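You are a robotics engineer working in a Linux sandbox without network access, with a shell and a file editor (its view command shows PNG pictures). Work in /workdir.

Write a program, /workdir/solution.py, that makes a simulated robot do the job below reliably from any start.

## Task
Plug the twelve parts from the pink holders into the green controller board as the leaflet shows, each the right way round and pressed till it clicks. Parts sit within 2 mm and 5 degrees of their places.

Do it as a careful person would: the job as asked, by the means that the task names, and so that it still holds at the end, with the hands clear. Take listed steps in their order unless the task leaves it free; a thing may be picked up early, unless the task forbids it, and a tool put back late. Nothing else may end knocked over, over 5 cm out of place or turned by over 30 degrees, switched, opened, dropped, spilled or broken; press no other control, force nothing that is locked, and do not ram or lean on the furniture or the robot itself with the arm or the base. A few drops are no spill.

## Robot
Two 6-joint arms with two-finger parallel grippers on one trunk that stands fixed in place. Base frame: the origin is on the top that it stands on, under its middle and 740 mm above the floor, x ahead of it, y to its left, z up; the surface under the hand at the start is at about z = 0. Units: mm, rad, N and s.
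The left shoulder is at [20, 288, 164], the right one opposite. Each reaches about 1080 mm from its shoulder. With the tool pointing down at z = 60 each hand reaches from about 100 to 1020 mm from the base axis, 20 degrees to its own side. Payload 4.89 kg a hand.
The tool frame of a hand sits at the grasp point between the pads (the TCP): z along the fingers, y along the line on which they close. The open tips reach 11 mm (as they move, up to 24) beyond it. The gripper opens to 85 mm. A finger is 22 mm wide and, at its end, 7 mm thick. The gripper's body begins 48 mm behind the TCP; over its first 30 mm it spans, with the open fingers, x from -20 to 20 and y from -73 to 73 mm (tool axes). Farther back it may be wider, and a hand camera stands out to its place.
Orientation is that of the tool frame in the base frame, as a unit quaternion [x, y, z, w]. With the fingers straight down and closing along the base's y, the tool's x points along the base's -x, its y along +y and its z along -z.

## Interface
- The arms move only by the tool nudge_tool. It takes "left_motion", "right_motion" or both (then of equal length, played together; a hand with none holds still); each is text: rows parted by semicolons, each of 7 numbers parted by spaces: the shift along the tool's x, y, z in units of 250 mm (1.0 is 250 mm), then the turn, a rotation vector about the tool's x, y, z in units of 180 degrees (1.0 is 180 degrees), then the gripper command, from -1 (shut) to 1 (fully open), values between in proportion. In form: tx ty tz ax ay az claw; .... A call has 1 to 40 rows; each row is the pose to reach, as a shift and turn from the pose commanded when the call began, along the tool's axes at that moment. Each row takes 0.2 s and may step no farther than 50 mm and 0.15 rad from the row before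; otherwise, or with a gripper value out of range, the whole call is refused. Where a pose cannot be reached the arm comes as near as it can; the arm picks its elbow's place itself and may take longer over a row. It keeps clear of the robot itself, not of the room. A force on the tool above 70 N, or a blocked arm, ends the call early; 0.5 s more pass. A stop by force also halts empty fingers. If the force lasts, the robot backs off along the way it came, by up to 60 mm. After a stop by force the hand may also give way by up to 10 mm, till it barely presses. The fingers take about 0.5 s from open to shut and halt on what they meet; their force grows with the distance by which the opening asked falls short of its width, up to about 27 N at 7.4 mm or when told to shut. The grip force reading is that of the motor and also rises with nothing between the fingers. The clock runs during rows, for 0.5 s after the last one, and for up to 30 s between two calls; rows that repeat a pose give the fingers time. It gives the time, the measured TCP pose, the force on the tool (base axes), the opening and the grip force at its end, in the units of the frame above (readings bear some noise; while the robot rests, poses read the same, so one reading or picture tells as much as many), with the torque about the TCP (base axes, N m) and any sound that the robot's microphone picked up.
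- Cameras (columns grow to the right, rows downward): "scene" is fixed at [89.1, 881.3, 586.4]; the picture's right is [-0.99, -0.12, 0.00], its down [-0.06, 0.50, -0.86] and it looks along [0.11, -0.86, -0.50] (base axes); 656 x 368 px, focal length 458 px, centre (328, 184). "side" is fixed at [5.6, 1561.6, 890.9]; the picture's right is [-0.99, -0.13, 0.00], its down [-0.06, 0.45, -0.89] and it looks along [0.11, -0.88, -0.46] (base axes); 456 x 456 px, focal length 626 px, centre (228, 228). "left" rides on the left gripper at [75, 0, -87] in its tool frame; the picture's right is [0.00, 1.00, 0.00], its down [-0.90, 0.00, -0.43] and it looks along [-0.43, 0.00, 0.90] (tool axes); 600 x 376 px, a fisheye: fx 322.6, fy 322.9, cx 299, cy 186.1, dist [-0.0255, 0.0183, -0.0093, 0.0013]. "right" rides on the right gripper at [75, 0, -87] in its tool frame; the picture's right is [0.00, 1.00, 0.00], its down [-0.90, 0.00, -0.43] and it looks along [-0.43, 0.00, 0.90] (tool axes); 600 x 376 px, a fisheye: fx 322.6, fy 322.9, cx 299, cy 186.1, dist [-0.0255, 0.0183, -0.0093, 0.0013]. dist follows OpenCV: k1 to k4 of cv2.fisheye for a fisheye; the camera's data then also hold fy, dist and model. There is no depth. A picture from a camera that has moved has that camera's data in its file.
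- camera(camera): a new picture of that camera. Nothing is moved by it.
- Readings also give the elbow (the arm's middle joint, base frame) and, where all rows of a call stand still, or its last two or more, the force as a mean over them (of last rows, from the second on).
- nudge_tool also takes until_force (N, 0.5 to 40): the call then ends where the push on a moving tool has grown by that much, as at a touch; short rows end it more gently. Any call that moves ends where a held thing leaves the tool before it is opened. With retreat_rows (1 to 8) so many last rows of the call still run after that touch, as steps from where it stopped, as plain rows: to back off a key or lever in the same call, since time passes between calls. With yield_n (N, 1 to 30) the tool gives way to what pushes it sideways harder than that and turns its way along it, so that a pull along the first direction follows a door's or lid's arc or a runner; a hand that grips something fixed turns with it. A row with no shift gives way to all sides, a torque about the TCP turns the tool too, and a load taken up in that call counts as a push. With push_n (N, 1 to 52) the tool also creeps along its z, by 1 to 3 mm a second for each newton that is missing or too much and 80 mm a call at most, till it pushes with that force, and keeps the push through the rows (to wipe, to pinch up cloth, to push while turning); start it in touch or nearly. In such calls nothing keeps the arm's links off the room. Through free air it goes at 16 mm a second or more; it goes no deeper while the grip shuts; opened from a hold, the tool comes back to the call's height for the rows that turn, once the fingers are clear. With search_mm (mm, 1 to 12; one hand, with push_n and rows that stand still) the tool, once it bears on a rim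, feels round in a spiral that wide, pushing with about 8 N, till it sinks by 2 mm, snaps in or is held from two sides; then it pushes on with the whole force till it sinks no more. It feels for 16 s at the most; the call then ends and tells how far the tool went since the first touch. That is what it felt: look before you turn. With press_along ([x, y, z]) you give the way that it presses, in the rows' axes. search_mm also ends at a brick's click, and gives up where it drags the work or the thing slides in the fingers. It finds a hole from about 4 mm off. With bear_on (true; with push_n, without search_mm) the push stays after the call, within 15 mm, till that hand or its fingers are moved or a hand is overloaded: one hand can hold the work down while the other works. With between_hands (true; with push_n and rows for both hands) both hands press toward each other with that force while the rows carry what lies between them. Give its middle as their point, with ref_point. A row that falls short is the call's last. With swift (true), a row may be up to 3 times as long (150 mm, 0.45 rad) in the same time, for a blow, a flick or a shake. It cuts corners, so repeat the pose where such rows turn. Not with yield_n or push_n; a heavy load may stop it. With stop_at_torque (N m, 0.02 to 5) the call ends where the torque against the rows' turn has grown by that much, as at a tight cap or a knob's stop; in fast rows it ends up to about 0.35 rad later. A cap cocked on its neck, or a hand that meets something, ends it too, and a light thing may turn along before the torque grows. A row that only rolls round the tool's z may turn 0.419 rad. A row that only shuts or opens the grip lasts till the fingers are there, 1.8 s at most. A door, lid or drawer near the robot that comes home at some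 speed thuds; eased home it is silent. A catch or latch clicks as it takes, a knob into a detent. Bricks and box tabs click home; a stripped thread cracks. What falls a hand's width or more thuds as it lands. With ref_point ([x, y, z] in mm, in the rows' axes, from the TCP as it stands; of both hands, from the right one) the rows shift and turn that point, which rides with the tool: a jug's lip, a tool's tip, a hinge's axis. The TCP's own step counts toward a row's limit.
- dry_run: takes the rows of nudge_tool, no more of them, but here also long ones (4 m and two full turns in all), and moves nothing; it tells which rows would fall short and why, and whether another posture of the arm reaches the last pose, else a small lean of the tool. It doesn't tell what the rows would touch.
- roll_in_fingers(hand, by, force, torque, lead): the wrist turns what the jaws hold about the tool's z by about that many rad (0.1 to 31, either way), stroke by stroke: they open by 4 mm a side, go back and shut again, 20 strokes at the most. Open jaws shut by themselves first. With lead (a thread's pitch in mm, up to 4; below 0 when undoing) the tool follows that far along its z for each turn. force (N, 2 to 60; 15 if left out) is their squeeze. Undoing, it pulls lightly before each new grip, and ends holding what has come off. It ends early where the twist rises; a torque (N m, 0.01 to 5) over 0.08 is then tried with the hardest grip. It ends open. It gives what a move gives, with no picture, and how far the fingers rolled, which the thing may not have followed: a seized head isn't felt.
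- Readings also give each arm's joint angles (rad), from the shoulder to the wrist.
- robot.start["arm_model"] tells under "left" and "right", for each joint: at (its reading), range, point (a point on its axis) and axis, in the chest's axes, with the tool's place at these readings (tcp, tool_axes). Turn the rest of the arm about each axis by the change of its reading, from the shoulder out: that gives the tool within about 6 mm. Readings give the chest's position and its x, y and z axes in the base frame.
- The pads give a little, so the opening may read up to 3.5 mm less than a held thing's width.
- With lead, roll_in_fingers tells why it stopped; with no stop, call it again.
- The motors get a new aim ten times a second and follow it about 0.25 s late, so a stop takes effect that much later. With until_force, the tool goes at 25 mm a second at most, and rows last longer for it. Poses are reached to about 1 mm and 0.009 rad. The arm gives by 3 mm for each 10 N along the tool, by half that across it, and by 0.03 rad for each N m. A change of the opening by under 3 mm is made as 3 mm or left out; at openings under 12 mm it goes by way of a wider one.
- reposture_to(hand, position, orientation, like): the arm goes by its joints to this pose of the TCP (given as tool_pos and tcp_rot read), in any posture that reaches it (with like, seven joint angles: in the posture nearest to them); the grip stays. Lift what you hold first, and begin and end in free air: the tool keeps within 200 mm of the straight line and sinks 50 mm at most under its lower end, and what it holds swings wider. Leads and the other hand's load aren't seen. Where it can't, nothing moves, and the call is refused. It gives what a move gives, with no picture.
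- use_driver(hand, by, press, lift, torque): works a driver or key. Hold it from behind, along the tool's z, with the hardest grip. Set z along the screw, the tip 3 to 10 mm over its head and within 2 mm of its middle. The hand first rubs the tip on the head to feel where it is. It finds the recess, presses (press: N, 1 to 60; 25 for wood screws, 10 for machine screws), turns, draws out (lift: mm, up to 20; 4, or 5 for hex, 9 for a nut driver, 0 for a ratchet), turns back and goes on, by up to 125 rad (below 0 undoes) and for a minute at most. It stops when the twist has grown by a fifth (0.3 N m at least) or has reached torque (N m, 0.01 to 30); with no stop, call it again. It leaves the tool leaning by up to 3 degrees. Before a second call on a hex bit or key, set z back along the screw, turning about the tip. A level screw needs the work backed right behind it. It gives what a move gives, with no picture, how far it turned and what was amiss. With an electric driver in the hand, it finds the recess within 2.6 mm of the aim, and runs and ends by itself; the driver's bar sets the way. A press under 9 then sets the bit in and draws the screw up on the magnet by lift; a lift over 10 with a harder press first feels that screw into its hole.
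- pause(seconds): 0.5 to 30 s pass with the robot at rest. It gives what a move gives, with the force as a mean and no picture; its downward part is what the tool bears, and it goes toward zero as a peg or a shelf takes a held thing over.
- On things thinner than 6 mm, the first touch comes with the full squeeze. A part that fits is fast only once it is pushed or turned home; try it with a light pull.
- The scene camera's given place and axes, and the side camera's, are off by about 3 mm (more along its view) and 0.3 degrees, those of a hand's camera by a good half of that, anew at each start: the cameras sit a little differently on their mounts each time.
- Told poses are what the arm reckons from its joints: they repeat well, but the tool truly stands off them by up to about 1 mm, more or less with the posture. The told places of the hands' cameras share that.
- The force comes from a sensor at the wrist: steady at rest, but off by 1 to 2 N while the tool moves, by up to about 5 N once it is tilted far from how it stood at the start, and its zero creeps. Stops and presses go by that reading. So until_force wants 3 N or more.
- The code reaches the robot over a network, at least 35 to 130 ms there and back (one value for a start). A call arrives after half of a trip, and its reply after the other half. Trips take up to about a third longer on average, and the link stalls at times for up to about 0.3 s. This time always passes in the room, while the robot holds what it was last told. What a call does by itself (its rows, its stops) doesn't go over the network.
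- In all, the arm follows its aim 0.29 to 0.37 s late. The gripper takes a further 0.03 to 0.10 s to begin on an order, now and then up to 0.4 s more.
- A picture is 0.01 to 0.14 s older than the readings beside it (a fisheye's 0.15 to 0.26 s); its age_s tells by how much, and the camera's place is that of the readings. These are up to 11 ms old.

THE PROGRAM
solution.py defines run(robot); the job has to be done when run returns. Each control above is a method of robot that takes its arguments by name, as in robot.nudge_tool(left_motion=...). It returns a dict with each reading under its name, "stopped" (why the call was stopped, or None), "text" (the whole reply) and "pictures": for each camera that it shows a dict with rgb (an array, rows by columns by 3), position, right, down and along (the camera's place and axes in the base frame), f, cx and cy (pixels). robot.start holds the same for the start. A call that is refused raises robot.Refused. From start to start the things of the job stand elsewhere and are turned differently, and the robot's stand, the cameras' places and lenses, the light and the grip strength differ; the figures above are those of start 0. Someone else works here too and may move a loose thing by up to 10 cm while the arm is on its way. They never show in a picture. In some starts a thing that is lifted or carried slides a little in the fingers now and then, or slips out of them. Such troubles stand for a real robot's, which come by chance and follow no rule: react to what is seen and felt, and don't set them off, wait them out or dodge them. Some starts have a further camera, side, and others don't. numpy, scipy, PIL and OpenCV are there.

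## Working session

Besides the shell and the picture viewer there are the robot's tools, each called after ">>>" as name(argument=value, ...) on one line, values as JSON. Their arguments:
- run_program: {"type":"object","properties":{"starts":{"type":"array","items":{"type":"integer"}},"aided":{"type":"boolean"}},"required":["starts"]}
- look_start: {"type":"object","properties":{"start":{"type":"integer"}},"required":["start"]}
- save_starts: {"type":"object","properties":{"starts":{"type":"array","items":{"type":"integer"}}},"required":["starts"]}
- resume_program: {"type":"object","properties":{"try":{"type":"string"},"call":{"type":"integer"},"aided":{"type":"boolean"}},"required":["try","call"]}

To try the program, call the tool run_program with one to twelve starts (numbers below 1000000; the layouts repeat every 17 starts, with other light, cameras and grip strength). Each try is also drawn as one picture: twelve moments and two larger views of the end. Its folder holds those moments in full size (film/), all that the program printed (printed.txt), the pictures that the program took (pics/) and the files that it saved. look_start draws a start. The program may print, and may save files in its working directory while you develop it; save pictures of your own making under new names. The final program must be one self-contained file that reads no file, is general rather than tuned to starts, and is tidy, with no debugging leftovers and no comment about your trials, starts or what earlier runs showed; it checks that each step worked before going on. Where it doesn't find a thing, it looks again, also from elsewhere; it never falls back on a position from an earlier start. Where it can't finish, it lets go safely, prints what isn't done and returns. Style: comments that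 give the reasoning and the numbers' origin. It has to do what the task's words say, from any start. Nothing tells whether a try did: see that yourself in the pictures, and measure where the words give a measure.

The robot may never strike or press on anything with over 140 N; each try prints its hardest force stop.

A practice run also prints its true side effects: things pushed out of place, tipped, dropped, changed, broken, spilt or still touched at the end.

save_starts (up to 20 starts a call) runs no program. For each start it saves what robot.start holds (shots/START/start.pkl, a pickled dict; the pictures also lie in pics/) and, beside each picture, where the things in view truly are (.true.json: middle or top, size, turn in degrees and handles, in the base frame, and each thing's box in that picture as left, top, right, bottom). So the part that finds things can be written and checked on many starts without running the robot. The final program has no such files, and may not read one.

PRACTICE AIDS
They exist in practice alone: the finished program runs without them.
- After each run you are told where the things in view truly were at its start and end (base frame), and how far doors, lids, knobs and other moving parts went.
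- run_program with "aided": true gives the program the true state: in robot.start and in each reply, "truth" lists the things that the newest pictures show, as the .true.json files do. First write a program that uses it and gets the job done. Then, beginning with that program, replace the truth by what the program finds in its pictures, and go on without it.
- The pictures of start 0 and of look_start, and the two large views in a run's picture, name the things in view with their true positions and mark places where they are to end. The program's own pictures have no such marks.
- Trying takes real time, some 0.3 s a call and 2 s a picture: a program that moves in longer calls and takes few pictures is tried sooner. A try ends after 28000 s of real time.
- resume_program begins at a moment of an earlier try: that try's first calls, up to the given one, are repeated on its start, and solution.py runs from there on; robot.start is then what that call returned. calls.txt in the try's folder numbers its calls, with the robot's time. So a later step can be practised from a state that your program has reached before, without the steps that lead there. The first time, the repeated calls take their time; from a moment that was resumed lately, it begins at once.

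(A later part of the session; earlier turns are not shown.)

```bash
cd /workdir; cat src/f_parts.py
```

```text
# ---------------------------------------------------------------- the parts' shapes, and finding their poses

# What a face may be painted with. For the first three the pictures are asked; metal mirrors anything.
BODY, DARK, LIGHT, METAL = range(4)
PLUG_LENGTH = 6.5
SHADE_BLUR = 2.0      # changes of brightness that are slower than this (mm) are shade or glare, not print
# Directions to look from, evenly spread, about 6 degrees apart.
SIGHTS = np.array([(np.sqrt(1 - z * z) * np.cos(a), np.sqrt(1 - z * z) * np.sin(a), z)
                   for z, a in zip(np.linspace(-0.999, 0.999, 1200), np.arange(1200) * 2.39996)], np.float32)


def lettering(prints):
    """A part's top at 8 pixels per mm: 1 where it is lighter than its ground, -1 where darker.

    prints: (text, or None for a patch; x, y, width, height, shade).
    """
    image = np.zeros((400, 400), np.float32)
    for text, x, y, width, height, shade in prints:
        ink = np.full((1, 1), 255, np.uint8)
        if text:
            ink = cv2.putText(np.zeros((80, 500), np.uint8), text, (20, 60), cv2.FONT_HERSHEY_SIMPLEX, 2, 255, 8)
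            left, top, columns, rows = cv2.boundingRect(ink)
            ink = ink[top:top + rows, left:left + columns]
        ink = cv2.resize(ink[::-1], (round(8 * width), round(8 * height)), interpolation=cv2.INTER_AREA) / 255
        column, row = round(200 + 8 * x - 4 * width), round(200 + 8 * y - 4 * height)
        ground = image[row:row + ink.shape[0], column:column + ink.shape[1]]
        ground += ink * (shade - ground)
    return cv2.GaussianBlur(image, (0, 0), 3.5) - cv2.GaussianBlur(image, (0, 0), 8 * SHADE_BLUR)


class Shape:
    """A part as upright prisms (outline, bottom, top, paint), the first of which is the body that is gripped.

    The origin is under its foot, and its axes are the board's once it is plugged in.
    """

    def __init__(self, colour, blocks, prints=(), underside=(), turns=1):
        self.colour, self.blocks = np.array(colour), blocks
        self.turns = turns      # in how many ways round it fits its socket
        outline, self.bottom, self.top, _ = blocks[0]
        self.is_round = len(outline) > 4
        self.half = np.abs(outline).max(0)
        self.corners = [np.r_[at_height(outline, low), at_height(outline, high)] for outline, low, high, _ in blocks]
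        self.hull = np.concatenate(self.corners)
        self.height = self.hull[:, 2].max()
        self.middle = UP * self.height / 2
        random = np.random.default_rng(0)
        faces, edges = (random.permutation(np.concatenate(rows)) for rows in zip(*map(self.sampled, blocks)))
        faces = faces[~self.inside(faces[:, :3] + 0.02 * faces[:, 3:6])]
        edges = edges[~self.inside(edges[:, :3] + 0.02 * (edges[:, 3:6] + edges[:, 6:9]))][:600]
        # In random order, so that the first so many are always spread over the whole part.
        self.points, normals, self.paints = faces[:600, :3], faces[:600, 3:6], faces[:600, 6].astype(int)
        self.edge_points, self.tangents = edges[:, :3], edges[:, 9:]
        on_top = (faces[:, 5] > 0.5) & (faces[:, 2] > self.top - 0.01)
        printed = faces[on_top | (faces[:, 5] < -0.5) & bool(underside)][:1200]
        self.print_points = printed[:, :3]
        self.pattern = np.where(printed[:, 5] > 0, *(sample(lettering(marks), 8 * printed[:, :2] + 199.5)
                                                     for marks in (prints, underside)))
        # For each direction to look from: how much of each point shows.
        self.face_weights = np.float16((SIGHTS @ normals.T).clip(0) * self.unhidden(self.points + 0.02 * normals))
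        self.print_weights = np.float16((SIGHTS @ printed[:, 3:6].T - 0.2).clip(0)
                                        * self.unhidden(self.print_points + 0.02 * printed[:, 3:6]))
        one, two = SIGHTS @ edges[:, 3:6].T > 0, SIGHTS @ edges[:, 6:9].T > 0
        sharp = (edges[:, 3:6] * edges[:, 6:9]).sum(1) < 0.8
        self.edge_weights = (np.where(one != two, 1, 0.6 * (one & sharp)) * np.sqrt(1.001 - (SIGHTS @ self.tangents.T) ** 2)
                             * self.unhidden(self.edge_points + 0.02 * (edges[:, 3:6] + edges[:, 6:9])))
        self.edge_weights = np.float16(self.edge_weights / self.edge_weights.mean())
        # Points that are seen just beside the part.
        self.halo = (self.edge_points + 1.7 * (edges[:, 3:6] + edges[:, 6:9]))[:250]
        self.halo_weights = self.unhidden(self.halo, -np.inf)

    @staticmethod
    def sampled(block):
        """Rows for the faces (point, normal, paint) and for the edges (point, both faces' normals, tangent)."""
        outline, low, high, paint = block
        sides = at_height(outward(outline), 0)
        grid = np.mgrid[-20:20:0.7, -20:20:0.7].reshape(2, -1).T
        grid = grid[(grid @ sides[:, :2].T < (outline * sides[:, :2]).sum(1)).all(1)]
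        faces = [(*point, z, 0, 0, sign, paint) for point in grid for z, sign in ((low, -1), (high, 1))]
        edges = []
        for start, end, normal, before in zip(outline, np.roll(outline, -1, 0), sides, np.roll(sides, 1, 0)):
            if high - low > 0.4:
                faces += [(*point, z, *normal, paint) for point in spread(start, end, 0.7)
                          for z in spread(np.array([low]), np.array([high]), 0.7)[:, 0]]
                edges += [(*start, z, *normal, *before, *UP) for z in spread(np.array([low]), np.array([high]), 1.4)[:, 0]]
            edges += [(*point, z, *normal, 0, 0, sign, *unit(end - start), 0) for point in spread(start, end, 1.4)
                      for z, sign in ((high, 1), (low, -1)) if high - low > 0.9 or (sign > 0) == (high > 0)]
        return np.array(faces, np.float32), np.array(edges, np.float32)

    def planes(self):
        for outline, low, high, _ in self.blocks:
            sides = outward(outline)
            yield (np.r_[at_height(sides, 0), [UP, -UP]].astype(np.float32),
                   np.r_[(outline * sides).sum(1), high, -low].astype(np.float32))

    def inside(self, points):
        return np.any([(points @ normals.T < levels).all(1) for normals, levels in self.planes()], 0)

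    def unhidden(self, points, start=0.0):
        """For each sight and point: whether the ray from the point misses all prisms."""
        free = np.ones((len(SIGHTS), len(points)), bool)
        for normals, levels in self.planes():
            enter, leave = np.full(free.shape, start, np.float32), np.full(free.shape, np.inf, np.float32)
            for normal, level in zip(normals, levels):
                rate = SIGHTS @ normal + 1e-9
                meet = np.outer(1 / rate, level - points.astype(np.float32) @ normal)
                enter[rate < 0] = np.maximum(enter[rate < 0], meet[rate < 0])
                leave[rate > 0] = np.minimum(leave[rate > 0], meet[rate > 0])
            free &= enter >= leave
        return free


def make_shapes():
    """Sizes, prints and colours (as in log_colours) as measured in pictures."""
    def plug(kind, paint=DARK):
        return PLUGS[kind], 0, PLUG_LENGTH, paint

    def module(kind, width, depth, top=16):
        return [(rectangle(width, depth), PLUG_LENGTH, top, BODY), plug(kind, BODY if kind == 'display' else DARK)]

    def pads(width, depth):
        return [(None, x, 0, 1.4, depth - 4, 0.4) for x in (2 - width / 2, width / 2 - 2)]

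    return {
        'radio': Shape((0.07, -0.12, 4.8), module('radio', 20, 32) + [(rectangle(13, 17, 0, -3), 16, 19, METAL)],
                       [('RF', 0, -3, 8.3, 4.6, -1)] + [(None, x, 11, 0.8, 6, -0.6) for x in (-3.5, -1.4, 0.7, 2.8, 4.9)]),
        'cpu': Shape((-0.4, 0.58, 4.0), module('cpu', 34, 30) + [
            (rectangle(16, 16, -2, 2), 16, 16.7, METAL), (rectangle(14, 14, -2, 2), 16.7, 17, DARK),
            (rectangle(4.4, 9.4, 10.5, 4), 16, 18, METAL)],
                     pads(34, 30) + [('CPU', 0, -10.5, 16.5, 5.8, 1), (None, -2, 2, 16, 16, 0.7),
                                     (None, -2, 2, 14, 14, -0.4), (None, 10.5, 4, 4.4, 9.4, 0.7)]),
        'display': Shape((0.12, -0.15, 3.4), module('display', 38, 26) + [(rectangle(31, 17.5, 0, 1), 16, 20, BODY)],
                         pads(38, 26) + [('88:88', 0, 1.1, 25.6, 7.3, 1)]),
        'buzzer': Shape((0.12, -0.15, 3.5), [(circle(24), PLUG_LENGTH, 20.5, BODY), plug('buzzer', BODY)],
                        [('+', 0, 7, 5, 5, 1), (None, 0, 0, 4, 4, -0.4)]),
        'tilt': Shape((0.6, 0.8, 3.9), module('tilt', 22, 22) + [(rectangle(6, 6, 0, 3), 16, 16.7, DARK)],
                      pads(22, 22) + [('TILT', 0, -7.5, 11.7, 4.3, 1), (None, 0, 3, 6, 6, -0.3)]),
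        'knob': Shape((0.05, -0.03, 4.4), [(circle(21.8), 0, 17, BODY), (circle(6.6, count=9, flat=2), -0.1, 0, DARK)],
                      [(None, 0, 5.7, 2, 9.5, 1)], [(None, 0, 0.4, 5.5, 5, -1)]),
        'motor': Shape((1.3, -0.3, 3.9), module('motor', 22, 28) + [(rectangle(13.4, 14.2, 0, 3), 16, 24, METAL)],
                       pads(22, 28) + [('MOTOR', 0, -9.8, 14.6, 3.2, 1), (None, 0, 3, 13, 14, 0.7)]),
        'fuse': Shape((0.28, -2.1, 4.0), [(rectangle(28.8, 9), 7, 26.5, BODY)]
                      + [(rectangle(7, 1.9, x), 0, 7, METAL) for x in (-8, 8)], turns=2),
        'relay': Shape((0.8, -1.1, 4.1), module('relay', 29, 17, 28.5),
                       [('RELAY', 0, 3.1, 18.7, 4.3, -1), ('12V 10A', 0, -3.3, 22, 4.3, -1)]),
        'terminal': Shape((-0.7, -0.75, 4.0), [(rectangle(24, 15), PLUG_LENGTH, 21.5, BODY), plug('terminal', BODY)]
                          + [(circle(5, x, 1, 8), 21.5, 21.8, METAL) for x in (-5.3, 5.3)]
                          + [(rectangle(5.6, 0.1, x, -7.55), 9.5, 15.5, DARK) for x in (-5.3, 5.3)],
                          [(None, x, 1, 4.2, 4.2, 1) for x in (-5.3, 5.3)])}


SHAPES = make_shapes()
GREYS = [kind for kind, shape in SHAPES.items() if length(shape.colour[:2]) < 0.4]      # no hue tells these apart


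def likeness(colours, paint):
    """From -1 to 1: how well the colours go with a paint's."""
    hue, strength = colours[..., :2], length(paint[:2])
    if strength > 0.4:
        # Glare and deep shade both wash a hue out, but keep its direction; it counts while it outdoes the wood's.
        along = hue @ paint[:2] / strength
        aside = length(hue - along[..., None] * paint[:2] / strength)
        weakest = 0.28 + max(WOOD[:2] @ paint[:2] / strength, 0)
        misfit = np.maximum(aside / (0.1 + 0.22 * along.clip(0)), (strength - along).clip(0) / (strength - weakest))
        if paint[1] < 0 and paint[0] < 0:      # the board is green too, but bluer at the same brightness
            misfit = np.maximum(misfit, 1 + 4 * (hue[..., 1] + np.minimum(0.43 * (5.6 - colours[..., 2]), 0.63)))
    else:
        # Greys take on some of the wood's hue in its light, the more the darker they are.
        wood = hue @ WOOD[:2] / (WOOD[:2] @ WOOD[:2])
        aside = length(hue - wood.clip(-0.2, 1)[..., None] * WOOD[:2])
        brighter = colours[..., 2] - paint[2]
        misfit = np.maximum(aside / 0.16, (wood + 0.7 * brighter).clip(0) / 1.15 if paint[2] < 4 else
                            np.maximum(wood.clip(0) / 0.68, -brighter / 1.0))
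    return np.tanh(4 * (1 - misfit)).astype(np.float32)


class Window:
    """The piece of a view round a point, straightened, with what the search asks of it laid out as maps."""

    def __init__(self, view, shape, centre, half=45.0):
        self.shape, self.eye = shape, view.eye
        distance = length(centre - self.eye)
        self.native = view.focal[0] / distance      # pixels per mm
        self.scale = min(1.6 * self.native, 4.0)
        self.size = int(2 * half * self.scale)
        along = unit(centre - self.eye)
        right = unit(np.cross(view.pose[:3, 1], along))
        self.axes = np.array([right, np.cross(along, right), along])
        lens = np.diag([self.scale * distance] * 2 + [1]) + np.outer((self.size / 2, self.size / 2, 0), UP)
        self.projection = lens @ np.c_[self.axes, -self.axes @ self.eye]
        steps = (np.arange(self.size) + 0.5 - self.size / 2) / self.scale
        pixels = view.project(centre + steps[None, :, None] * self.axes[0] + steps[:, None, None] * self.axes[1])
        self.clear = view.shows(pixels).astype(np.float32)
        self.clear[[0, -1]] = self.clear[:, [0, -1]] = 0
        colours = sample(view.colours, pixels)
        self.paint = np.array([likeness(colours, shape.colour), likeness(colours, np.array([0.12, -0.15, 3.4])),
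                               likeness(colours, np.array([0.07, -0.12, 4.8])), np.zeros_like(self.clear)])
        self.paint[DARK] = np.maximum(self.paint[DARK], self.paint[BODY] - 1.2) * 0.7
        coloured = self.paint[BODY].clip(0) * (length(shape.colour[:2]) > 0.4)
        self.paint[METAL] = 0.5 * (self.paint[LIGHT].clip(0) - coloured) - 0.1
        self.paint *= self.clear
        self.brightness = colours[..., 2]
        self.shade = self.brightness - cv2.GaussianBlur(self.brightness, (0, 0), SHADE_BLUR * self.scale)
        # Edges, as their strength times their doubled direction. Soft changes are shadow or glare and are taken
        # off; a faint edge counts nearly as much as a strong one, unless the strong one is right beside it.
        pixel = self.scale / self.native
        logs = cv2.GaussianBlur(np.log(sample(view.smooth, pixels) + 12), (0, 0), 0.3 * pixel)
        logs -= cv2.GaussianBlur(logs, (0, 0), 2.5 * pixel)
        doubled = ((cv2.Sobel(logs, -1, 1, 0) + 1j * cv2.Sobel(logs, -1, 0, 1)) ** 2).sum(-1) * (pixel / 8) ** 2
        self.edges = -doubled / (cv2.dilate(np.abs(doubled), disc(2.5 * pixel)) + 0.02 ** 2) * self.clear
        self.blurred = {}
        self.slip = np.zeros(3)      # by how much things seem shifted in this view

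    def maps(self, blur):
        """Paints, edges and shade, blurred by so many mm."""
        def soften(image):
            return cv2.GaussianBlur(image, (0, 0), blur * self.scale).ravel()

        if blur not in self.blurred:
            self.blurred[blur] = (np.concatenate([soften(layer) for layer in self.paint]),
                                  (soften(self.edges.real) + 1j * soften(self.edges.imag))
                                  * np.float32(np.hypot(1, 1.2 * blur * self.native)), soften(self.shade))
        return self.blurred[blur]

    def scores(self, poses, blur, count):
        """For each pose of the part: how well colours, edges and prints agree, judged by `count` points each."""
        shape = self.shape
        paints, edges, shade = self.maps(blur)
        onto = (self.projection @ shifted(poses, self.slip)).astype(np.float32)
        towards = ((self.eye - place(poses, shape.middle[None])) @ poses[:, :3, :3])[:, 0]
        sight = (towards.astype(np.float32) @ SIGHTS.T).argmax(1)

        def cells(points):
            u, v, w = (onto[..., :3] @ points.T + onto[..., 3:]).swapaxes(0, 1)
            column, row = ((value / w).astype(np.int32).clip(0, self.size - 1) for value in (u, v))
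            return row * self.size + column

        weights = shape.face_weights[sight, :count].astype(np.float32)
        colour = (weights * paints[cells(shape.points[:count]) + shape.paints[:count] * self.size ** 2]).mean(1) * 4
        weights = shape.halo_weights[sight, :count]
        halo = (weights * paints[cells(shape.halo[:count])].clip(0)).sum(1) / (weights.sum(1) + 1)
        x, y = ((self.axes[:2] @ poses[:, :3, :3]).astype(np.float32) @ shape.tangents[:count].T).swapaxes(0, 1)
        found = edges[cells(shape.edge_points[:count])]
        along = (found.real * (x * x - y * y) + found.imag * 2 * x * y) / (x * x + y * y + 0.01)
        outline = (shape.edge_weights[sight, :count] * along).mean(1)
        prints = np.zeros(len(poses))
        if blur < 1 and shape.pattern.any():
            where = cells(shape.print_points[:2 * count])
            weights = shape.print_weights[sight, :2 * count] * self.clear.ravel()[where]
            share = weights.mean(1, keepdims=True) + 1e-6
            seen, wanted = (values - (weights * values).mean(1, keepdims=True) / share
                            for values in (shade[where], shape.pattern[:2 * count]))
            spreads = (weights * (seen ** 2 + 0.04 ** 2)).mean(1) * (weights * (wanted ** 2 + 0.05 ** 2)).mean(1)
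            prints = ((weights * seen * wanted).mean(1) / np.sqrt(spreads + 1e-9) - 0.12) * np.sqrt(share[:, 0])
        return np.stack([colour, halo, outline, prints], -1)

    def tone(self, where):
        """How bright the part's body would be at this pose."""
        shape = self.shape
        sight = (SIGHTS @ ((self.eye - where[:3, 3]) @ where[:3, :3])).argmax()
        showing = shape.points[(shape.face_weights[sight] > 0.1) & (shape.paints == BODY)]
        pixels = place(self.projection @ shifted(where, self.slip), showing)
        return np.median(sample(self.brightness, pixels[:, :2] / pixels[:, 2:]))


def stepped(poses, middle, steps):
    """The poses turned about their point `middle` by steps[..., 3:] and shifted by steps[..., :3], in base axes."""
    rotations = Rotation.from_rotvec(steps[..., 3:].reshape(-1, 3)).as_matrix().reshape(steps.shape[:-1] + (3, 3))
    rotations = rotations @ poses[..., :3, :3]
    return pose(rotations, place(poses, middle[None])[..., 0, :] + steps[..., :3] - rotations @ middle)


CUBE_TURNS = Rotation.create_group('O').as_matrix()
LEVEL = np.diag([1.0, 1, 0, 0, 0, 1])      # the freedom of a part that stands on something level


class Search:
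    """Looks for the pose of a part that explains several views best."""
    # Each stage: blur (mm), points, first and last size of the steps tried (mm), rounds.
    ROUGH, CLOSE, FINE = (2.0, 100, 3.0, 1.2, 5), (0.8, 250, 1.3, 0.5, 6), (0.2, 600, 0.5, 0.08, 12)
    WEIGHTS = (0.5, -0.3, 1, 0.6)      # of colour, halo, outline and print

    def __init__(self, shape, views, centre, prior=lambda poses: 0):
        self.shape, self.prior = shape, prior
        self.windows = [Window(view, shape, centre) for view in views]
        self.random = np.random.default_rng(0)

    def terms(self, poses, stage=FINE):
        return np.mean([np.concatenate([window.scores(some, *stage[:2]) for some in batches(poses, 60000 // stage[1])])
                        for window in self.windows], 0)

    def score(self, poses, stage=FINE):
        return self.terms(poses, stage) @ self.WEIGHTS + self.prior(poses)

    def sharpness(self, where):
        """How well the part's edges and print show at this pose, whatever glare has done to its colour."""
        return self.terms(where[None])[0] @ (0, 0, 1, 0.5)

    def certainty(self, where):
        """Above 0.2 for a part that is there: its edges show, and its colour fills its outline and ends there."""
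        colour, halo, _, _ = self.terms(where[None])[0]
        certainty = self.sharpness(where) * np.clip(1.3 * colour + 0.7, 0, 1) * np.clip(1.2 - 1.4 * halo, 0, 1)
        if length(self.shape.colour[:2]) > 0.4:
            return certainty
        # On the whole a grey body shows 0.4 +- 0.3 brighter than its paint; the knob's and the buzzer's are 0.9 apart.
        off = np.mean([window.tone(where) for window in self.windows]) - self.shape.colour[2] - 0.4
        return certainty * np.clip(1.5 - abs(off) / 0.8, 0.5, 1)

    def improve(self, poses, stage, keep=1, freedom=np.eye(6), spin=True):
        """Tries random steps from each pose and follows the better ones; returns the best distinct poses."""
        sizes, middle = np.r_[1, 1, 1, [1.3 / self.shape.half.max()] * 3], self.shape.middle
        for size in np.geomspace(*stage[2:]):
            steps = (self.random.normal(0, size, (len(poses), 10, 6)) * sizes) @ freedom.T
            steps = np.concatenate([steps, -steps], 1)
            scores = self.score(stepped(poses[:, None], middle, steps).reshape(-1, 4, 4), stage)
            weights = (np.log(5.5) - np.log(1 + (-scores).reshape(len(poses), -1).argsort(1).argsort(1))).clip(0)
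            poses = stepped(poses, middle, (weights[..., None] * steps).sum(1) / weights.sum(1)[:, None])
        return self.distinct(poses, stage, keep, spin)

    def distinct(self, poses, stage, keep, spin=True):
        """The best poses that differ; without `spin`, a round part's turn about its axis is no difference."""
        poses = poses[np.argsort(-self.score(poses, stage))]
        marks = place(poses, self.shape.middle + 10 * np.eye(3)[0 if spin or not self.shape.is_round else 2:])
        kept, left = [], np.ones(len(poses), bool)
        while left.any() and len(kept) < keep:
            kept.append(left.argmax())
            left &= length(marks - marks[kept[-1]]).max(1) > 3
        return poses[kept]

    def roughly(self, centre):
        """Poses that fit, the best first, for a part that lies in any way with its middle near the centre."""
        level = (turn('z', np.arange(6) * np.pi / 12)[:, None] @ CUBE_TURNS).reshape(-1, 3, 3)
        poses, middle = np.zeros((0, 4, 4)), self.shape.middle
        for scatter, count in ((5, 30), (1, 80)):      # the first pass only tells where it is
            rotations = np.r_[level, level, Rotation.random(1200, self.random).as_matrix()]
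            tried = pose(rotations, centre - rotations @ middle + self.random.normal(0, scatter, (len(rotations), 3)))
            tried = np.r_[poses, self.distinct(tried, self.ROUGH, count, False)]
            poses = self.improve(tried, self.ROUGH, count // 3, spin=False)
            centre = place(poses[0], middle[None])[0]
        return self.improve(poses, self.CLOSE, 4, spin=False)

    def exactly(self, poses):
        """Turned over or round, a part has much the same outline; so this tries those ways, and then looks closely."""
        body = UP * (self.shape.bottom + self.shape.top) / 2

        def turned(poses, turns):
            return (poses[:, None] @ pose(turns, body - turns @ body)).reshape(-1, 4, 4)

        others = self.distinct(turned(poses, CUBE_TURNS), self.CLOSE, 25, False)
        poses = self.improve(np.r_[poses, others], self.CLOSE, 8, spin=False)
        if self.shape.is_round:      # only the print tells its ends and its spin, and that takes a close look
            spins = turned(self.improve(poses, self.FINE, 3, spin=False), turn('z', np.arange(36) * np.pi / 18))
            poses = np.r_[self.distinct(spins, self.FINE, 5),
                          self.distinct(turned(spins[:36], turn('x', [np.pi])), self.FINE, 3)]
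        return self.improve(poses, self.FINE, 8)

    def reconciled(self, where, freedom=np.eye(6)):
        """The score, the certainty and the pose when each view may be shifted a little on its own.

        The arm's errors differ from view to view, by up to 2.5 mm, which is more than the finest clues are large.
        """
        grid, toll = np.mgrid[-4:5, -4:5].reshape(2, -1).T, 0.01
        for rounds in (((0.75, 0.5, 300), (0.15, 0.2, 600)), ((0.15, 0.2, 600),)):
            for window in self.windows:
                window.slip = window.slip * (len(rounds) == 1)
                for step, blur, count in rounds:
                    shifts = step * grid @ window.axes[:2]
                    scores = window.scores(shifted(np.tile(where, (len(shifts), 1, 1)), shifts), blur, count) @ self.WEIGHTS
                    window.slip = window.slip + shifts[(scores - toll * length(window.slip + shifts) ** 2).argmax()]
            # What the views' shifts have in common is the part's.
            across = np.concatenate([window.axes[:2] for window in self.windows]) @ freedom[:3, :3]
            slips = np.concatenate([window.axes[:2] @ window.slip for window in self.windows])
            common = np.linalg.solve(across.T @ across + 0.02 * np.eye(3), across.T @ slips)
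            for window in self.windows:
                window.slip = window.slip - common
            where = self.improve(shifted(where, common)[None], (0.2, 600, 0.35, 0.08, 7), 1, freedom)[0]
        tolls = [toll * length(window.axes[:2] @ window.slip) ** 2 for window in self.windows]
        return self.score(where[None])[0] - np.mean(tolls), self.certainty(where), where

    def settled(self, fit):
        """The fit with the part exactly level on the bench or a holder, if it is nearly so and fits as well."""
        where = fit[2]
        face = where[2, :3] * (np.abs(where[2, :3]) > np.cos(rad(9)))
        lowest = place(where, self.shape.hull)[:, 2].min()
        ground = min((0, HOLDER_TOP), key=lambda height: abs(height - lowest))
        if face.any() and abs(lowest - ground) < 3.5:
            level = stepped(where, self.shape.middle, np.r_[0, 0, 0, np.cross(where[:3, :3] @ unit(face), UP)])
            level[2, 3] += ground - place(level, self.shape.hull)[:, 2].min()
            level = self.reconciled(level, LEVEL)
            if level[0] > 0.88 * fit[0]:
                return level
        return fit

    def best_fit(self, centre):
        """The certainty, the pose, and by how much that leads over any pose that would call for another grip."""
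        fits = sorted(map(self.reconciled, self.exactly(self.roughly(centre))), key=lambda fit: -fit[0])
        _, certainty, where = self.settled(fits[0])
        # The axis always matters, and which way round it is does when it stands.
        axes = [0, 2] if where[2, 2] > 0.7 and self.shape.turns == 1 else [2]
        rivals = [score for score, _, other in fits if length((other - where)[:3, axes].T).max() > 0.5]
        return certainty, where, fits[0][0] - max(rivals, default=0)
```

```bash
cd /workdir; cat src/i_grips.py
```

```text
# ---------------------------------------------------------------- choosing grips

PAD_WIDTH, PAD_LENGTH = 22.0, 36.0
HOVER = 45.0      # how far over a grip the hand stops to look, and how far it lifts
# The costs in this section only rank the ways to go on; a plain grip from above costs about 2.
SETTING_DOWN, STANDING_UP = 2.0, 9.0


def headings(shape):
    """The turns about a part's axis at which its body offers two opposite sides."""
    return np.linspace(0, 2 * np.pi, 12 if shape.is_round else 4, endpoint=False)


def clamps(shape):
    """A part's pairs of opposite faces: the pose of their middle (y across them), points on them, their distance."""
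    grid = np.mgrid[-20:20:0.7, -20:20:0.7].reshape(2, -1).T      # about half a square mm each
    for heading in headings(shape):
        along, half = shape.half if abs(np.cos(heading)) > 0.5 else shape.half[::-1]
        # A round body gives each pad a line to press on; it holds as well as a strip 14 mm wide.
        face = grid[(np.abs(grid) < (7 if shape.is_round else along, (shape.top - shape.bottom) / 2)).all(1)]
        face = at_height(face * (1 / 7 if shape.is_round else 1, 1), 0)[:, (0, 2, 1)]
        yield pose(turn('z', heading), UP * (shape.bottom + shape.top) / 2), face, 2 * half
    # A part that lies where the fingers can't get at its sides is taken by its top and its foot.
    ends = grid[shape.inside(at_height(grid, 1.2)) & shape.inside(at_height(grid, shape.height - 1.2))]
    for axes in turn('x', (-np.pi / 2, np.pi / 2)):
        yield pose(axes, shape.middle), at_height(ends, 0) @ axes, shape.height


class Grips:
    """Ways to hold a part by two opposite faces: tool poses in its frame, widths, and costs.

    The lean is the angle between the fingers and the part's axis. Grips of one family differ only in
    where the pads sit.
    """

    def __init__(self, shape):
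        rows, slants = [], turn('y', rad([-8, 8, -22, 22, *range(-165, 181, 15)])) @ DOWN
        for family, ((middle, face, width), axes) in enumerate(itertools.product(clamps(shape), slants)):
            x, _, z = (face @ axes).T
            for aside in (0, -5, 5, -10, 10):
                between = np.abs(x - aside) < PAD_WIDTH / 2
                for depth in (3.2, 4.5, 6.5, 8, 10.5, 13, 16) if between.any() else ():
                    tip = z[between].min() - 0.25 + depth
                    touched = face[between & (z < tip) & (z > tip - PAD_LENGTH)]
                    area = 0.5 * len(touched)
                    if area > 25 and tip < z.max() + 8:
                        cost = 200 / area + 8 / depth + (touched[:, 0].mean() / 5) ** 2 + abs(aside) / 8
                        rows.append((middle @ pose(axes, axes @ (aside, 0, tip - tip_reach(width))), width, cost, family))
        self.tools, self.widths, self.costs, self.families = map(np.array, zip(*rows))
        self.leans = np.arccos(-self.tools[:, 2, 2].clip(-1, 1))
        self.costs += 3 * (np.abs(self.tools[:, 2, 1]) > 0.5)      # a top and a foot are no smooth faces

    def best(self, costs, most):
        """The cheapest grip of each of the cheapest families."""
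        order = np.argsort(costs)[:np.isfinite(costs).sum()]
        return order[np.sort(np.unique(self.families[order], return_index=True)[1])][:most]


GRIPS = {kind: Grips(shape) for kind, shape in SHAPES.items()}


def hover_over(tools, height=HOVER):
    """The tool drawn back the steepest way along which the pads keep their planes."""
    closing = tools[..., :3, 1]
    return shifted(tools, height * unit(UP - closing * closing[..., 2:]))


def slant_costs(tools):
    """The more a hand slants, the nearer its body comes to the bench; beyond 66 degrees it lies on it."""
    down, roll = -tools[..., 2, 2], np.abs(tools[..., 2, 1])
    return np.where((down > 0.4) & (roll < 0.6), 3 * (1 - down) + 6 * roll ** 2, np.inf)


def room_costs(room, tools, widths, play):
    """How near fingers that open by `play` a side come to things on the bench; inf where they would touch."""
    costs = np.zeros(len(tools))
    for width in np.unique(widths):
        for gap, height in ((width + 2 * play, 0), (width, 0), (width + 2 * play, 8), (width + 2 * play, 20)):
            outline = hand_points(gap)
            for some in batches(np.nonzero(np.isfinite(costs) & (widths == width))[0], 500):
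                points = place(hover_over(tools[some], height), outline)
                cells = FINE.index(points)
                # Only the fingertips may come as near as a millimetre.
                over = points[..., 2] - np.where(outline[:, 2] < -20, 6, 1)
                worry = (room.wary[cells] + 0.5 - over).max(1).clip(0, 4) * 0.7
                costs[some] = np.where((over > room.near[cells]).all(1), np.maximum(costs[some], worry), np.inf)
    return costs


def arm_costs(arm, tools):
    """What it takes the arm to come down to each of the tool poses; inf where it can't."""
    joints = joints_for(arm.side, np.array([tools, hover_over(tools), shifted(tools, HOVER * UP)]))
    costs = np.full(len(tools), np.inf)
    for some in batches(np.nonzero(np.ptp(joints, axis=0).max(-1) < 0.6)[0], 200):
        clearance = arm.own_clearance(joints[:, some]).min(0)
        some, clearance = some[clearance > 0], clearance[clearance > 0]
        if len(some):
            rooms = np.min([arm.cell.room_at_parks(arm, angles[some]) for angles in joints[:2]], 0)
            clearance = np.minimum(clearance, rooms.max(1))
            costs[some] = np.where(clearance > 0, 2.5 * np.exp(-clearance.clip(0) / 8), np.inf)
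    return costs


class Move:
    """One pick and where it leads: into the socket, or to a better place on the bench."""

    def __init__(self, cost, arm, grips, index, goal, plugs):
        self.cost, self.arm, self.index, self.goal, self.plugs = cost, arm, index, goal, plugs
        self.grip, self.width = grips.tools[index], grips.widths[index]
        self.play = 5.0      # by how much the fingers open round the part, on each side


class Planner:
    """Finds the best way to bring a part to one of its seats, or nearer to that by way of a spot on the bench."""

    def __init__(self, cell, part, seats, spots):
        self.cell, self.part, self.seats, self.spots = cell, part, seats, np.array(spots)
        self.grips = grips = GRIPS[part.kind]
        # Leaning grips push less straight, so they are for what can't be done otherwise.
        self.plugging = np.tile(np.where(grips.leans < rad(46), (grips.leans / rad(11)) ** 2, np.inf), (len(seats), 1))
        self.by_arm = {arm: np.full(grips.families.max() + 1, np.inf) for arm in cell.arms}
        for seat, costs in zip(seats, self.plugging):
            some = np.isfinite(costs)
            costs[some] += room_costs(cell.room, seat @ grips.tools[some], grips.widths[some], 3.5)
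            some = grips.best(costs + grips.costs, 200)
            for arm, families in self.by_arm.items():
                np.minimum.at(families, grips.families[some], arm_costs(arm, seat @ grips.tools[some]))

    def picking_costs(self):
        """For each grip the cost of taking the part with it, and by how much the fingers can open round it."""
        grips, tools = self.grips, self.part.pose @ self.grips.tools
        costs = grips.costs + slant_costs(tools)
        for tool in self.part.failed:
            miss = offset(tool, tools)
            costs += 5 * np.exp(-(length(miss[:, :3]) / 6) ** 2 - (length(miss[:, 3:]) / 0.4) ** 2)
        some, plays = np.isfinite(costs), np.full(len(costs), 5.0)
        wide, narrow = (room_costs(self.cell.room, tools[some], grips.widths[some], play) for play in (5, 2.5))
        costs[some] += np.minimum(wide, narrow + 2)
        plays[some] = np.where(wide <= narrow + 2, 5, 2.5)
        return costs, plays

    def resting_poses(self, face):
        """The part on the bench at each of the spots, turned by `face` and then every way round."""
        shape = self.part.shape
        rotations = turn('z', np.arange(12) * np.pi / 6) @ face
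        poses = pose(rotations, self.spots[:, None] - rotations @ shape.middle).reshape(-1, 4, 4)
        poses[:, 2, 3] -= place(poses, shape.hull)[..., 2].min(1)
        return poses

    def on_bare_bench(self, where, costs):
        """The costs of the grips, with their slant at this pose; inf for those that would touch the bench."""
        tools = where @ self.grips.tools
        costs = costs + slant_costs(tools)
        for width in np.unique(self.grips.widths):
            some = np.isfinite(costs) & (self.grips.widths == width)
            lowest = (tools[some, 2, :3] @ hand_points(width).T).min(1) + tools[some, 2, 3]
            costs[some] += np.where(lowest > 1, 0, np.inf)
        return costs

    def onward_costs(self, poses):
        """What is still to do from each resting pose: a pick that plugs the part in, or that stands it up."""
        grips, least = self.grips, np.full(len(poses), np.inf)
        for arm in self.cell.arms:
            later = self.plugging.min(0) + self.by_arm[arm][grips.families]
            if poses[0, 2, 2] < 0.5:
                later = np.minimum(later, np.where(grips.leans < rad(46), STANDING_UP, np.inf))
            costs = self.on_bare_bench(poses[0], grips.costs + later)
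            for grip in grips.best(costs, 16):
                some = least > costs[grip] + 0.5
                least[some] = np.minimum(least[some], costs[grip] + arm_costs(arm, poses[some] @ grips.tools[grip]))
        return least

    def cheapest(self, best, picks, grips, goals, costs, plugs):
        """Of the moves with these grips, goals and costs so far, the best if it beats `best`; else that."""
        for arm, picking in picks(grips).items():
            totals = costs + picking
            for some in batches(np.argsort(totals), 150):
                some = some[totals[some] < (best.cost if best else np.inf)]
                if not len(some):
                    break
                tools = goals[some] @ self.grips.tools[grips[some]]
                totals[some] += arm_costs(arm, tools)
                if not plugs:
                    totals[some] += room_costs(self.cell.room, tools, self.grips.widths[grips[some]], 5)
                i = some[totals[some].argmin()]
                if totals[i] < (best.cost if best else np.inf):
                    best = Move(totals[i], arm, self.grips, grips[i], goals[i], plugs)
        return best

    def set_down(self, best, picks, picking):
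        shape = self.part.shape
        for face in [np.eye(3), *turn('x', np.pi / 2) @ turn('z', headings(shape))] if len(self.spots) else ():
            poses = self.resting_poses(face)
            # A part that stands on a narrow foot may topple.
            wobble = 8 * face[2, 2] * (np.abs(shape.blocks[1][0][:, 1]).max() < 2)
            costs = self.on_bare_bench(poses[0], picking + SETTING_DOWN + wobble)
            grips = self.grips.best(costs, 30)
            if len(grips) and (not best or costs[grips[0]] + (1 if face[2, 2] > 0.5 else 6) < best.cost):
                costs = np.add.outer(costs[grips], self.onward_costs(poses) + 0.1 * (np.arange(len(poses)) // 12))
                best = self.cheapest(best, picks, np.repeat(grips, len(poses)), np.tile(poses, (len(grips), 1, 1)),
                                     costs.ravel(), False)
        return best

    def next_move(self):
        """None if the part can't be gripped as it lies."""
        def picks(grips):
            distinct, back = np.unique(grips, return_inverse=True)
            return {arm: arm_costs(arm, self.part.pose @ self.grips.tools[distinct])[back] for arm in self.cell.arms}

        best = None
        picking, plays = self.picking_costs()
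        for seat, costs in zip(self.seats, self.plugging + picking):
            grips = self.grips.best(costs, 200)
            best = self.cheapest(best, picks, grips, np.tile(seat, (len(grips), 1, 1)), costs[grips], True)
        best = self.set_down(best, picks, picking)
        if best:
            best.play = plays[best.index]
        return best

    def put_away(self, move):
        """The best way to set down a part that is already held."""
        picking = np.where(np.arange(len(self.grips.costs)) == move.index, 0, np.inf)
        best = self.set_down(None, lambda grips: {move.arm: 0}, picking)
        if best is None:
            raise Trouble(f'no place for the {self.part.kind}')
        return best


def handiest(cell, part, costs, tools, ends):
    """Of several strokes with shut fingers, the arm and the number of the best."""
    costs = costs + room_costs(cell.room, tools, np.zeros(len(tools)), 0)
    costs = np.array([costs + np.maximum(arm_costs(arm, tools), arm_costs(arm, ends))
                      + 0.01 * length(offset(arm.tool, tools) * (0.1, 0.1, 0.1, 9, 9, 9)) for arm in cell.arms])
    if not np.isfinite(costs.min()):
        raise Stuck(f'no way to get at the {part.kind}')
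    arm, best = np.unravel_index(costs.argmin(), costs.shape)
    return cell.arms[arm], best


def plan_press(cell, part):
    """The arm and the tool pose with which shut fingers touch the middle of the part's top."""
    yaws, leans = np.array(list(itertools.product(rad(np.arange(0, 360, 30)), rad([0, -10, 10, -20, 20, -30, 30])))).T
    axes = part.pose[:3, :3] @ turn('z', yaws) @ turn('y', leans) @ DOWN
    # Leaning fingers touch with their lower edge.
    edges = np.c_[-PAD_WIDTH / 2 * np.sign(leans), 0 * leans, np.full(len(leans), tip_reach(0))]
    tools = pose(axes, place(part.pose, part.shape.height * UP[None]) - (axes @ edges[..., None])[..., 0])
    arm, best = handiest(cell, part, (leans / rad(11)) ** 2, tools, tools)
    return arm, tools[best]


def plan_shove(cell, part, target):
    """The arm, and the tool poses between which shut fingers push the part along, if possible towards the target."""
    ways, yaws, leans, depths = np.array(list(itertools.product(
        rad(np.arange(0, 360, 30)), rad([0, 90, 180, 270]), rad([0, -15, 15, -30, 30]), (4, 7, 12)))).T
    pushes, axes = turn('z', ways)[..., 0], turn('z', ways + yaws) @ turn('y', leans) @ DOWN
    hull = place(part.pose, part.shape.hull) - part.middle
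    tips = box((-PAD_WIDTH / 2, -9, -12), (PAD_WIDTH / 2, 9, 0)) @ axes.swapaxes(1, 2)
    behind = (hull @ pushes.T).min(0) - (tips @ pushes[..., None]).max((1, 2)) - 3
    over = hull[:, 2].max() - depths - tips[..., 2].min(1)
    tools = pose(axes, part.middle + behind[:, None] * pushes + np.outer(over, UP) - tip_reach(0) * axes[..., 2])
    ends = shifted(tools, 33 * pushes)
    # A little chance keeps it from repeating a push that does nothing.
    costs = 12 / depths + (leans / rad(20)) ** 2 - 2 * pushes @ unit(target - part.middle)
    arm, best = handiest(cell, part, costs + np.repeat(2 * cell.random.random(12), len(costs) // 12), tools, ends)
    return arm, tools[best], ends[best]
```

```bash
cd /workdir; cat src/j_scene.py
```

```text
# ---------------------------------------------------------------- what is where

def patch(centre, half):
    """Points over a piece of the bench."""
    return np.array([(centre[0] + a * half[0], centre[1] + b * half[1], 10)
                     for a in np.linspace(-1, 1, 5) for b in np.linspace(-1, 1, 5)])


class Scene:
    """What the robot knows of the bench, the board and the parts, and how it looks for more."""

    def __init__(self, cell):
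        self.cell, self.bench = cell, Bench()
        self.board = None
        self.loose, self.plugged = [], {}                  # the plugged ones by socket
        self.mistaken = {kind: [] for kind in SHAPES}      # places where a close look found no such part
        self.last_seen = {}                                # by kind: where a part went missing
        self.busy = []                                     # places that seemed bare, but weren't

    @property
    def parts(self):
        return self.loose + list(self.plugged.values())

    def missing(self, kind):
        return COUNTS[kind] - [part.kind for part in self.parts].count(kind)

    def see(self, points, distances, tilt=0.0, avoid=(), arms=None, side=np.zeros(3)):
        """A list with a view of the points from a hand; it is empty if no hand gets there."""
        if self.cell.is_late:
            return []
        options = [(cost, tool, arm) for arm in arms or self.cell.arms
                   for cost, tool in viewpoints(arm, points, distances, tilt, avoid, side)]
        for _, tool, arm in sorted(options, key=lambda option: option[0])[:4]:
            try:
                self.cell.make_way(arm, joints_for(arm.side, tool)[None])
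                if arm.opening < 85:
                    arm.set_opening(85)
                arm.go(tool)
            except Trouble as trouble:  #DEV:            except Trouble:
                print('   see:', trouble)  #DEV
                continue
            return [arm.look()]
        return []

    def first_look(self):
        """The start's pictures give the walls, so that the hands can go up for a view of the whole."""
        cell, pictures = self.cell, self.cell.robot.start['pictures']
        for arm in cell.arms:
            arm.frame = arm.view(pictures[arm.name])
            self.bench.add(arm.frame)
        fixed = View(pictures['scene'])
        cell.mask_robot(fixed)
        balance(fixed)
        self.bench.add(fixed)
        self.bench.update()
        room = self.bench.room()
        cell.room.back_wall, cell.room.right_wall = room.back_wall, room.right_wall
        for arm in cell.arms:
            arm.slide(shifted(arm.tool, UP * max(350 - arm.tool[2, 3], 0)), 40)
        # The board is likely to be in the middle of the bench's right part; if not, all along it is tried.
        for y in (room.right_wall + 600, 0, -400, 400):
            self.map_bench(patch((370, y), (130, 300)), [430, 480, 530])
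            if self.bench.board is not None:
                return
        raise Trouble('no board in sight')

    def map_bench(self, points, distances, tilt=0.0):
        views = self.see(points, distances, tilt)
        for view in views:
            self.bench.add(view)
            if self.board is None:
                # The leaflet's pictures of the board are green too, but smaller and further back.
                boards = [where for where in self.bench.rectangles(self.bench.green, BOARD_HALF) if where[0, 3] < 600]
                self.bench.board = boards[0] if boards else self.bench.board
            self.bench.update()
            self.cell.room = self.bench.room()
            if self.bench.board is not None:
                self.map_heights()
        return views

    def survey(self, rows, columns, distances, tilt=0.0):
        """Views of the bench round the board, row by row to and fro."""
        half = (rows[0] - rows[1]) / 2, abs(columns[0] - columns[1]) / 2 + 15
        return [view for i, y in enumerate(columns) for x in rows[::(-1) ** i]
                for view in self.map_bench(patch(self.bench.board[:2, 3] + (x, y), half), distances, tilt)]

    def overview(self):
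        return self.survey((90, -140), (340, 113, -113, -340), [320, 370, 430])

    def measure_board(self, views):
        """The board's pose, and with it how the hands' cameras sit, from views with the hands turned about."""
        guess, close = self.bench.board, []
        for arm in self.cell.arms:
            own = []
            for tilt in rad([0, 30, 30]):
                own += self.see(patch(guess[:2, 3], (60, 90)), [190, 230, 280, 350], tilt, own, [arm])
            close += own
        for view in sorted(close + views, key=lambda view: length(view.eye - guess[:3, 3]))[:4]:
            board, share = fit_board(close + views, rough_board(view, guess), (5, 5, 0.3, 0.03),
                                     [arm.mount for arm in self.cell.arms], reaches=(5, 4, 3, 2, 2, 1.5, 1.5))
            print(f'board {share:.2f}', board[:3, 3], len(close), *[arm.mount for arm in self.cell.arms])  #DEV
            if share > 0.3:      # about 0.55 if right, and under 0.2 if the wrong way round
                self.board = self.bench.board = board
                self.map_heights()
                return close
        raise Trouble("the board's sockets weren't recognised")

    def seats(self, index):
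        """The poses in which a part sits right in this socket."""
        kind, x, y = SOCKETS[index]
        shape = SHAPES[kind]
        return self.board @ pose(turn('z', np.arange(shape.turns) * np.pi), (x, y, RIM_TOP - shape.bottom))

    def board_as_seen(self, view, index):
        """The board's pose by the empty sockets round this one. It shares the arm's errors at this view."""
        near = (length(RIM_POINTS[:, :2] - SOCKETS[index][1:]) < 85) & ~np.isin(RIM_OWNERS, list(self.plugged))
        for part in self.plugged.values():
            view.cover(place(part.pose, part.shape.hull), 2)
        board, share = fit_board([view], self.board, (1, 1, 0.1, 0.002), use=near, reaches=(4, 3, 2, 1.5))
        print(f'   board {share:.2f}', offset(self.board, board).round(2))  #DEV
        return board if share > 0.2 else self.board

    def map_heights(self, without=None):
        """Tells the room how high things stand, leaving out one part."""
        bench = self.bench
        heights, possible = np.zeros((2,) + FINE.shape, np.float32)
        prisms = []
        for holder in bench.holders:      # the walls of its nests stand 6 mm high, anywhere but at its edge
            prisms.append((heights, place(holder, at_height(rectangle(*2 * HOLDER_HALF), HOLDER_TOP))))
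            prisms.append((possible, place(holder, at_height(rectangle(*2 * HOLDER_HALF - 20), HOLDER_TOP + 6))))
        if self.board is None:
            prisms.append((heights, place(bench.board, at_height(rectangle(*2 * PLATE_HALF), SHAFT_TOP))))
        else:
            outlines = [(rectangle(*2 * PLATE_HALF), PLATE_TOP), (rectangle(*2 * BOARD_HALF), BOARD_TOP + 1)]
            for kind, x, y in SOCKETS:
                outlines += ([(rectangle(17, 17, x, y), RIM_TOP), (circle(6, x, y), SHAFT_TOP)] if kind == 'knob' else
                             [(grown(PLUGS[kind], PLAY + RIM_WIDTH) + (x, y), RIM_TOP)])
            prisms += [(heights, place(self.board, at_height(*outline))) for outline in outlines]
        for part in self.parts:
            if part is not without:
                prisms += [(heights, place(part.pose, corners)) for corners in part.shape.corners]
                if not part.examined:
                    prisms.append((possible, place(part.pose, part.shape.hull * 1.15)))
        for image, corners in sorted(prisms, key=lambda prism: prism[1][:, 2].max()):
            FINE.fill(image, corners, corners[:, 2].max())
        heights[~FINE.copied(MAP, bench.flat)] = 60
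        self.cell.room.set_heights(heights, possible)

    def free_spots(self, near):
        """A few places on bare bench with room all round, handy for the arms and near a point."""
        points = MAP.points()
        bare = (MAP.copied(FINE, self.cell.room.wary) < 1) & (self.bench.wood > 0.6 * self.bench.seen)
        for point in self.busy:
            bare &= length((points - point)[..., :2]) > 30
        free = ndimage.distance_transform_edt(bare) * MAP.cell
        shoulder = np.min([length(points[..., :2] - SHOULDER[:2] * (1, side)) for side in (1, -1)], 0)
        costs = np.where(free > 32, length(points - near) / 150 + (90 - free).clip(0) / 15 + (340 - shoulder).clip(0) / 40
                         + (150 - points[..., 0]).clip(0) / 40, np.inf)
        spots = []
        while len(spots) < 8 and np.isfinite(costs.min()):
            spots.append(points.reshape(-1, 3)[costs.argmin()].copy())
            costs[length(points - spots[-1]) < 100] = np.inf
        return spots

    def planner(self, part, index):
        seats = self.seats(index)
        self.map_heights(without=part)
        return Planner(self.cell, part, seats, self.free_spots(seats[0, :3, 3]))

    def find(self, views, kinds, on_board):
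        """Looks in the views for the parts of these kinds that aren't accounted for, and returns the new ones."""
        allowed = opened(self.bench.flat, 2) & (on_board | ~self.bench.footprint(self.board, BOARD_HALF))
        taken = {kind: [part.middle for part in self.parts] + self.mistaken[kind] for kind in kinds}
        found = find_parts(views, {kind: self.missing(kind) for kind in kinds}, SPOTS.copied(MAP, allowed),
                           self.cell.room.near, taken)
        print('   found', *[f'{part.kind} {part.middle.round()} {part.certainty:.2f}' for part in found], 'in', len(views))  #DEV
        self.loose += found
        self.map_heights()
        return found

    def lose(self, part):
        self.loose.remove(part)
        self.last_seen[part.kind] = part.middle
        self.map_heights()

    def recognise(self, part, views, ground):
        """The part's best fit, as Search gives it.

        A grey part may turn out to be another of the greys; the one that had that name then takes this one's.
        """
        plugged, fits = [other.kind for other in self.plugged.values()], []
        for kind in [kind for kind in GREYS if kind not in plugged] if part.kind in GREYS else [part.kind]:
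            fits.append((kind, *Search(SHAPES[kind], views, part.middle, resting(SHAPES[kind], ground, part.refuted)).best_fit(part.middle)))
            where = fits[-1][2]  #DEV
            print(f'   examine {kind} n{len(views)} {place(where, part.shape.middle[None])[0].round(1)} yaw {np.degrees(np.arctan2(where[1, 0], where[0, 0])):.0f} z {where[2, 2]:.2f} c {fits[-1][1]:.2f} lead {fits[-1][3]:.2f}') if kind == part.kind or fits[-1][1] > 0.3 else 0  #DEV
        # It takes a clear sight of another kind to change the name.
        kind, *fit = max(fits, key=lambda fit: fit[1] if fit[0] == part.kind else min(fit[1] - 0.03, 5 * fit[1] - 1.25))
        if kind != part.kind:
            print('   RENAMED', part.kind, kind)  #DEV
            for other in self.loose:
                if other.kind == kind:
                    other.kind, other.examined = part.kind, False
            part.kind = kind
        return fit

    def examine(self, part, least=0.2):
        """Measures the part's pose from close by; if it isn't there, it counts as missing."""
        self.map_heights(without=part)
        ground = self.cell.room.near
        self.map_heights()
        views, side, certainty = [], np.zeros(3), 0
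        for tilt in rad([0, 40, 45, 45]):
            around, distances = part.middle + box((-20, -20, -10), (20, 20, 12)), [130, 145, 165, 190, 230]
            # One camera's errors are much the same in all its views, so the same hand goes on looking.
            new = self.see(around, distances, tilt, views, [view.arm for view in views[:1]], side)
            views += new or self.see(around, distances + [300, 380], tilt, views)
            if len(views) < 2:
                continue
            certainty, where, lead = self.recognise(part, views, ground)
            if certainty < 0.6 * least:
                break
            part.pose = where
            if certainty > 0.25 and lead > 0.08 and (where[2, 2] > 0.7 or len(views) > 2) and part.refuted is None:
                break
            # A part on its side shows which way round it is at its two ends.
            side = (-1) ** len(views) * where[:3, 2] * (1, 1, 0)
        part.examined, part.refuted = certainty > least, None
        if not part.examined:
            self.mistaken[part.kind].append(part.middle)
            self.lose(part)
        self.map_heights()

    def searches(self, kind):
        """Views of ever more of the bench, each time with the certainty that a close look must then give."""
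        if kind in self.last_seen:
            views = []
            for tilt in rad([0, 25, 25]):      # a loose thing is moved by 100 mm at most
                views += self.see(patch(self.last_seen[kind], (115, 115)), [240, 280, 330], tilt, views)
            yield views, 0.2
        self.bench.fade()
        yield self.overview(), 0.2
        self.mistaken[kind].clear()
        yield self.survey((190, 20, -150, -300), range(550, -551, -220), [220, 260, 320, 400], rad(20)), 0.14

    def confirm(self, kinds, least=0.2):
        """Examines the loose parts of these kinds that need it; a change of names may add to them."""
        for _ in range(6):
            part = next((part for part in self.loose if part.kind in kinds and not part.examined), None)
            if part:
                self.examine(part, least)

    def seek(self, kind):
        """Looks for the missing parts of a kind till close looks confirm them."""
        if kind in GREYS and kind not in self.last_seen:      # it may have been taken for one of the others
            self.confirm(GREYS)
        for views, least in self.searches(kind) if self.missing(kind) else ():
            for _ in range(3):
                found = self.find(views, [kind], True)
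                self.confirm([kind], least)
                if not self.missing(kind):
                    return
                if not found:
                    break

    def part_for(self, index):
        """The loose part for a socket, as seen from close by."""
        kind, seat = SOCKETS[index][0], self.seats(index)[0, :3, 3]

        def nearest():
            return sorted((part for part in self.loose if part.kind == kind), key=lambda part: length(part.middle - seat))

        for _ in range(3):
            if nearest() and not nearest()[0].examined:
                self.examine(nearest()[0])
        if self.missing(kind):
            self.seek(kind)
        for part in nearest():
            if part.examined:
                return part
        raise Stuck(f'no {kind} to be seen')

    def inspect(self):
        """Looks the board over. A part that doesn't show in its seat counts as loose again."""
        views = []
        for tilt in rad([0, 25, 25]):
            views += self.see(patch(self.board[:2, 3], (60, 90)), [190, 230, 280, 350], tilt, views)
        for index, part in list(self.plugged.items()):
            showing = best_views(views, part.middle, 3)
            if showing:
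                search = Search(part.shape, showing, part.middle)
                where = search.improve(part.pose[None], search.FINE, 1, np.diag([1.0, 1, 1, 0, 0, 1]))
                print(f'   inspect {part.kind} n{len(showing)} {search.score(where)[0]:.2f}', offset(part.pose, where[0]) * (1, 1, 1, 57, 57, 57))  #DEV
                # Seated parts score above 0.4, and empty sockets below 0.3.
                if search.score(where)[0] < 0.35 or length(offset(part.pose, where[0])[:3]) > 3:
                    part.examined = part.pressed = False
                    self.loose.append(self.plugged.pop(index))
```

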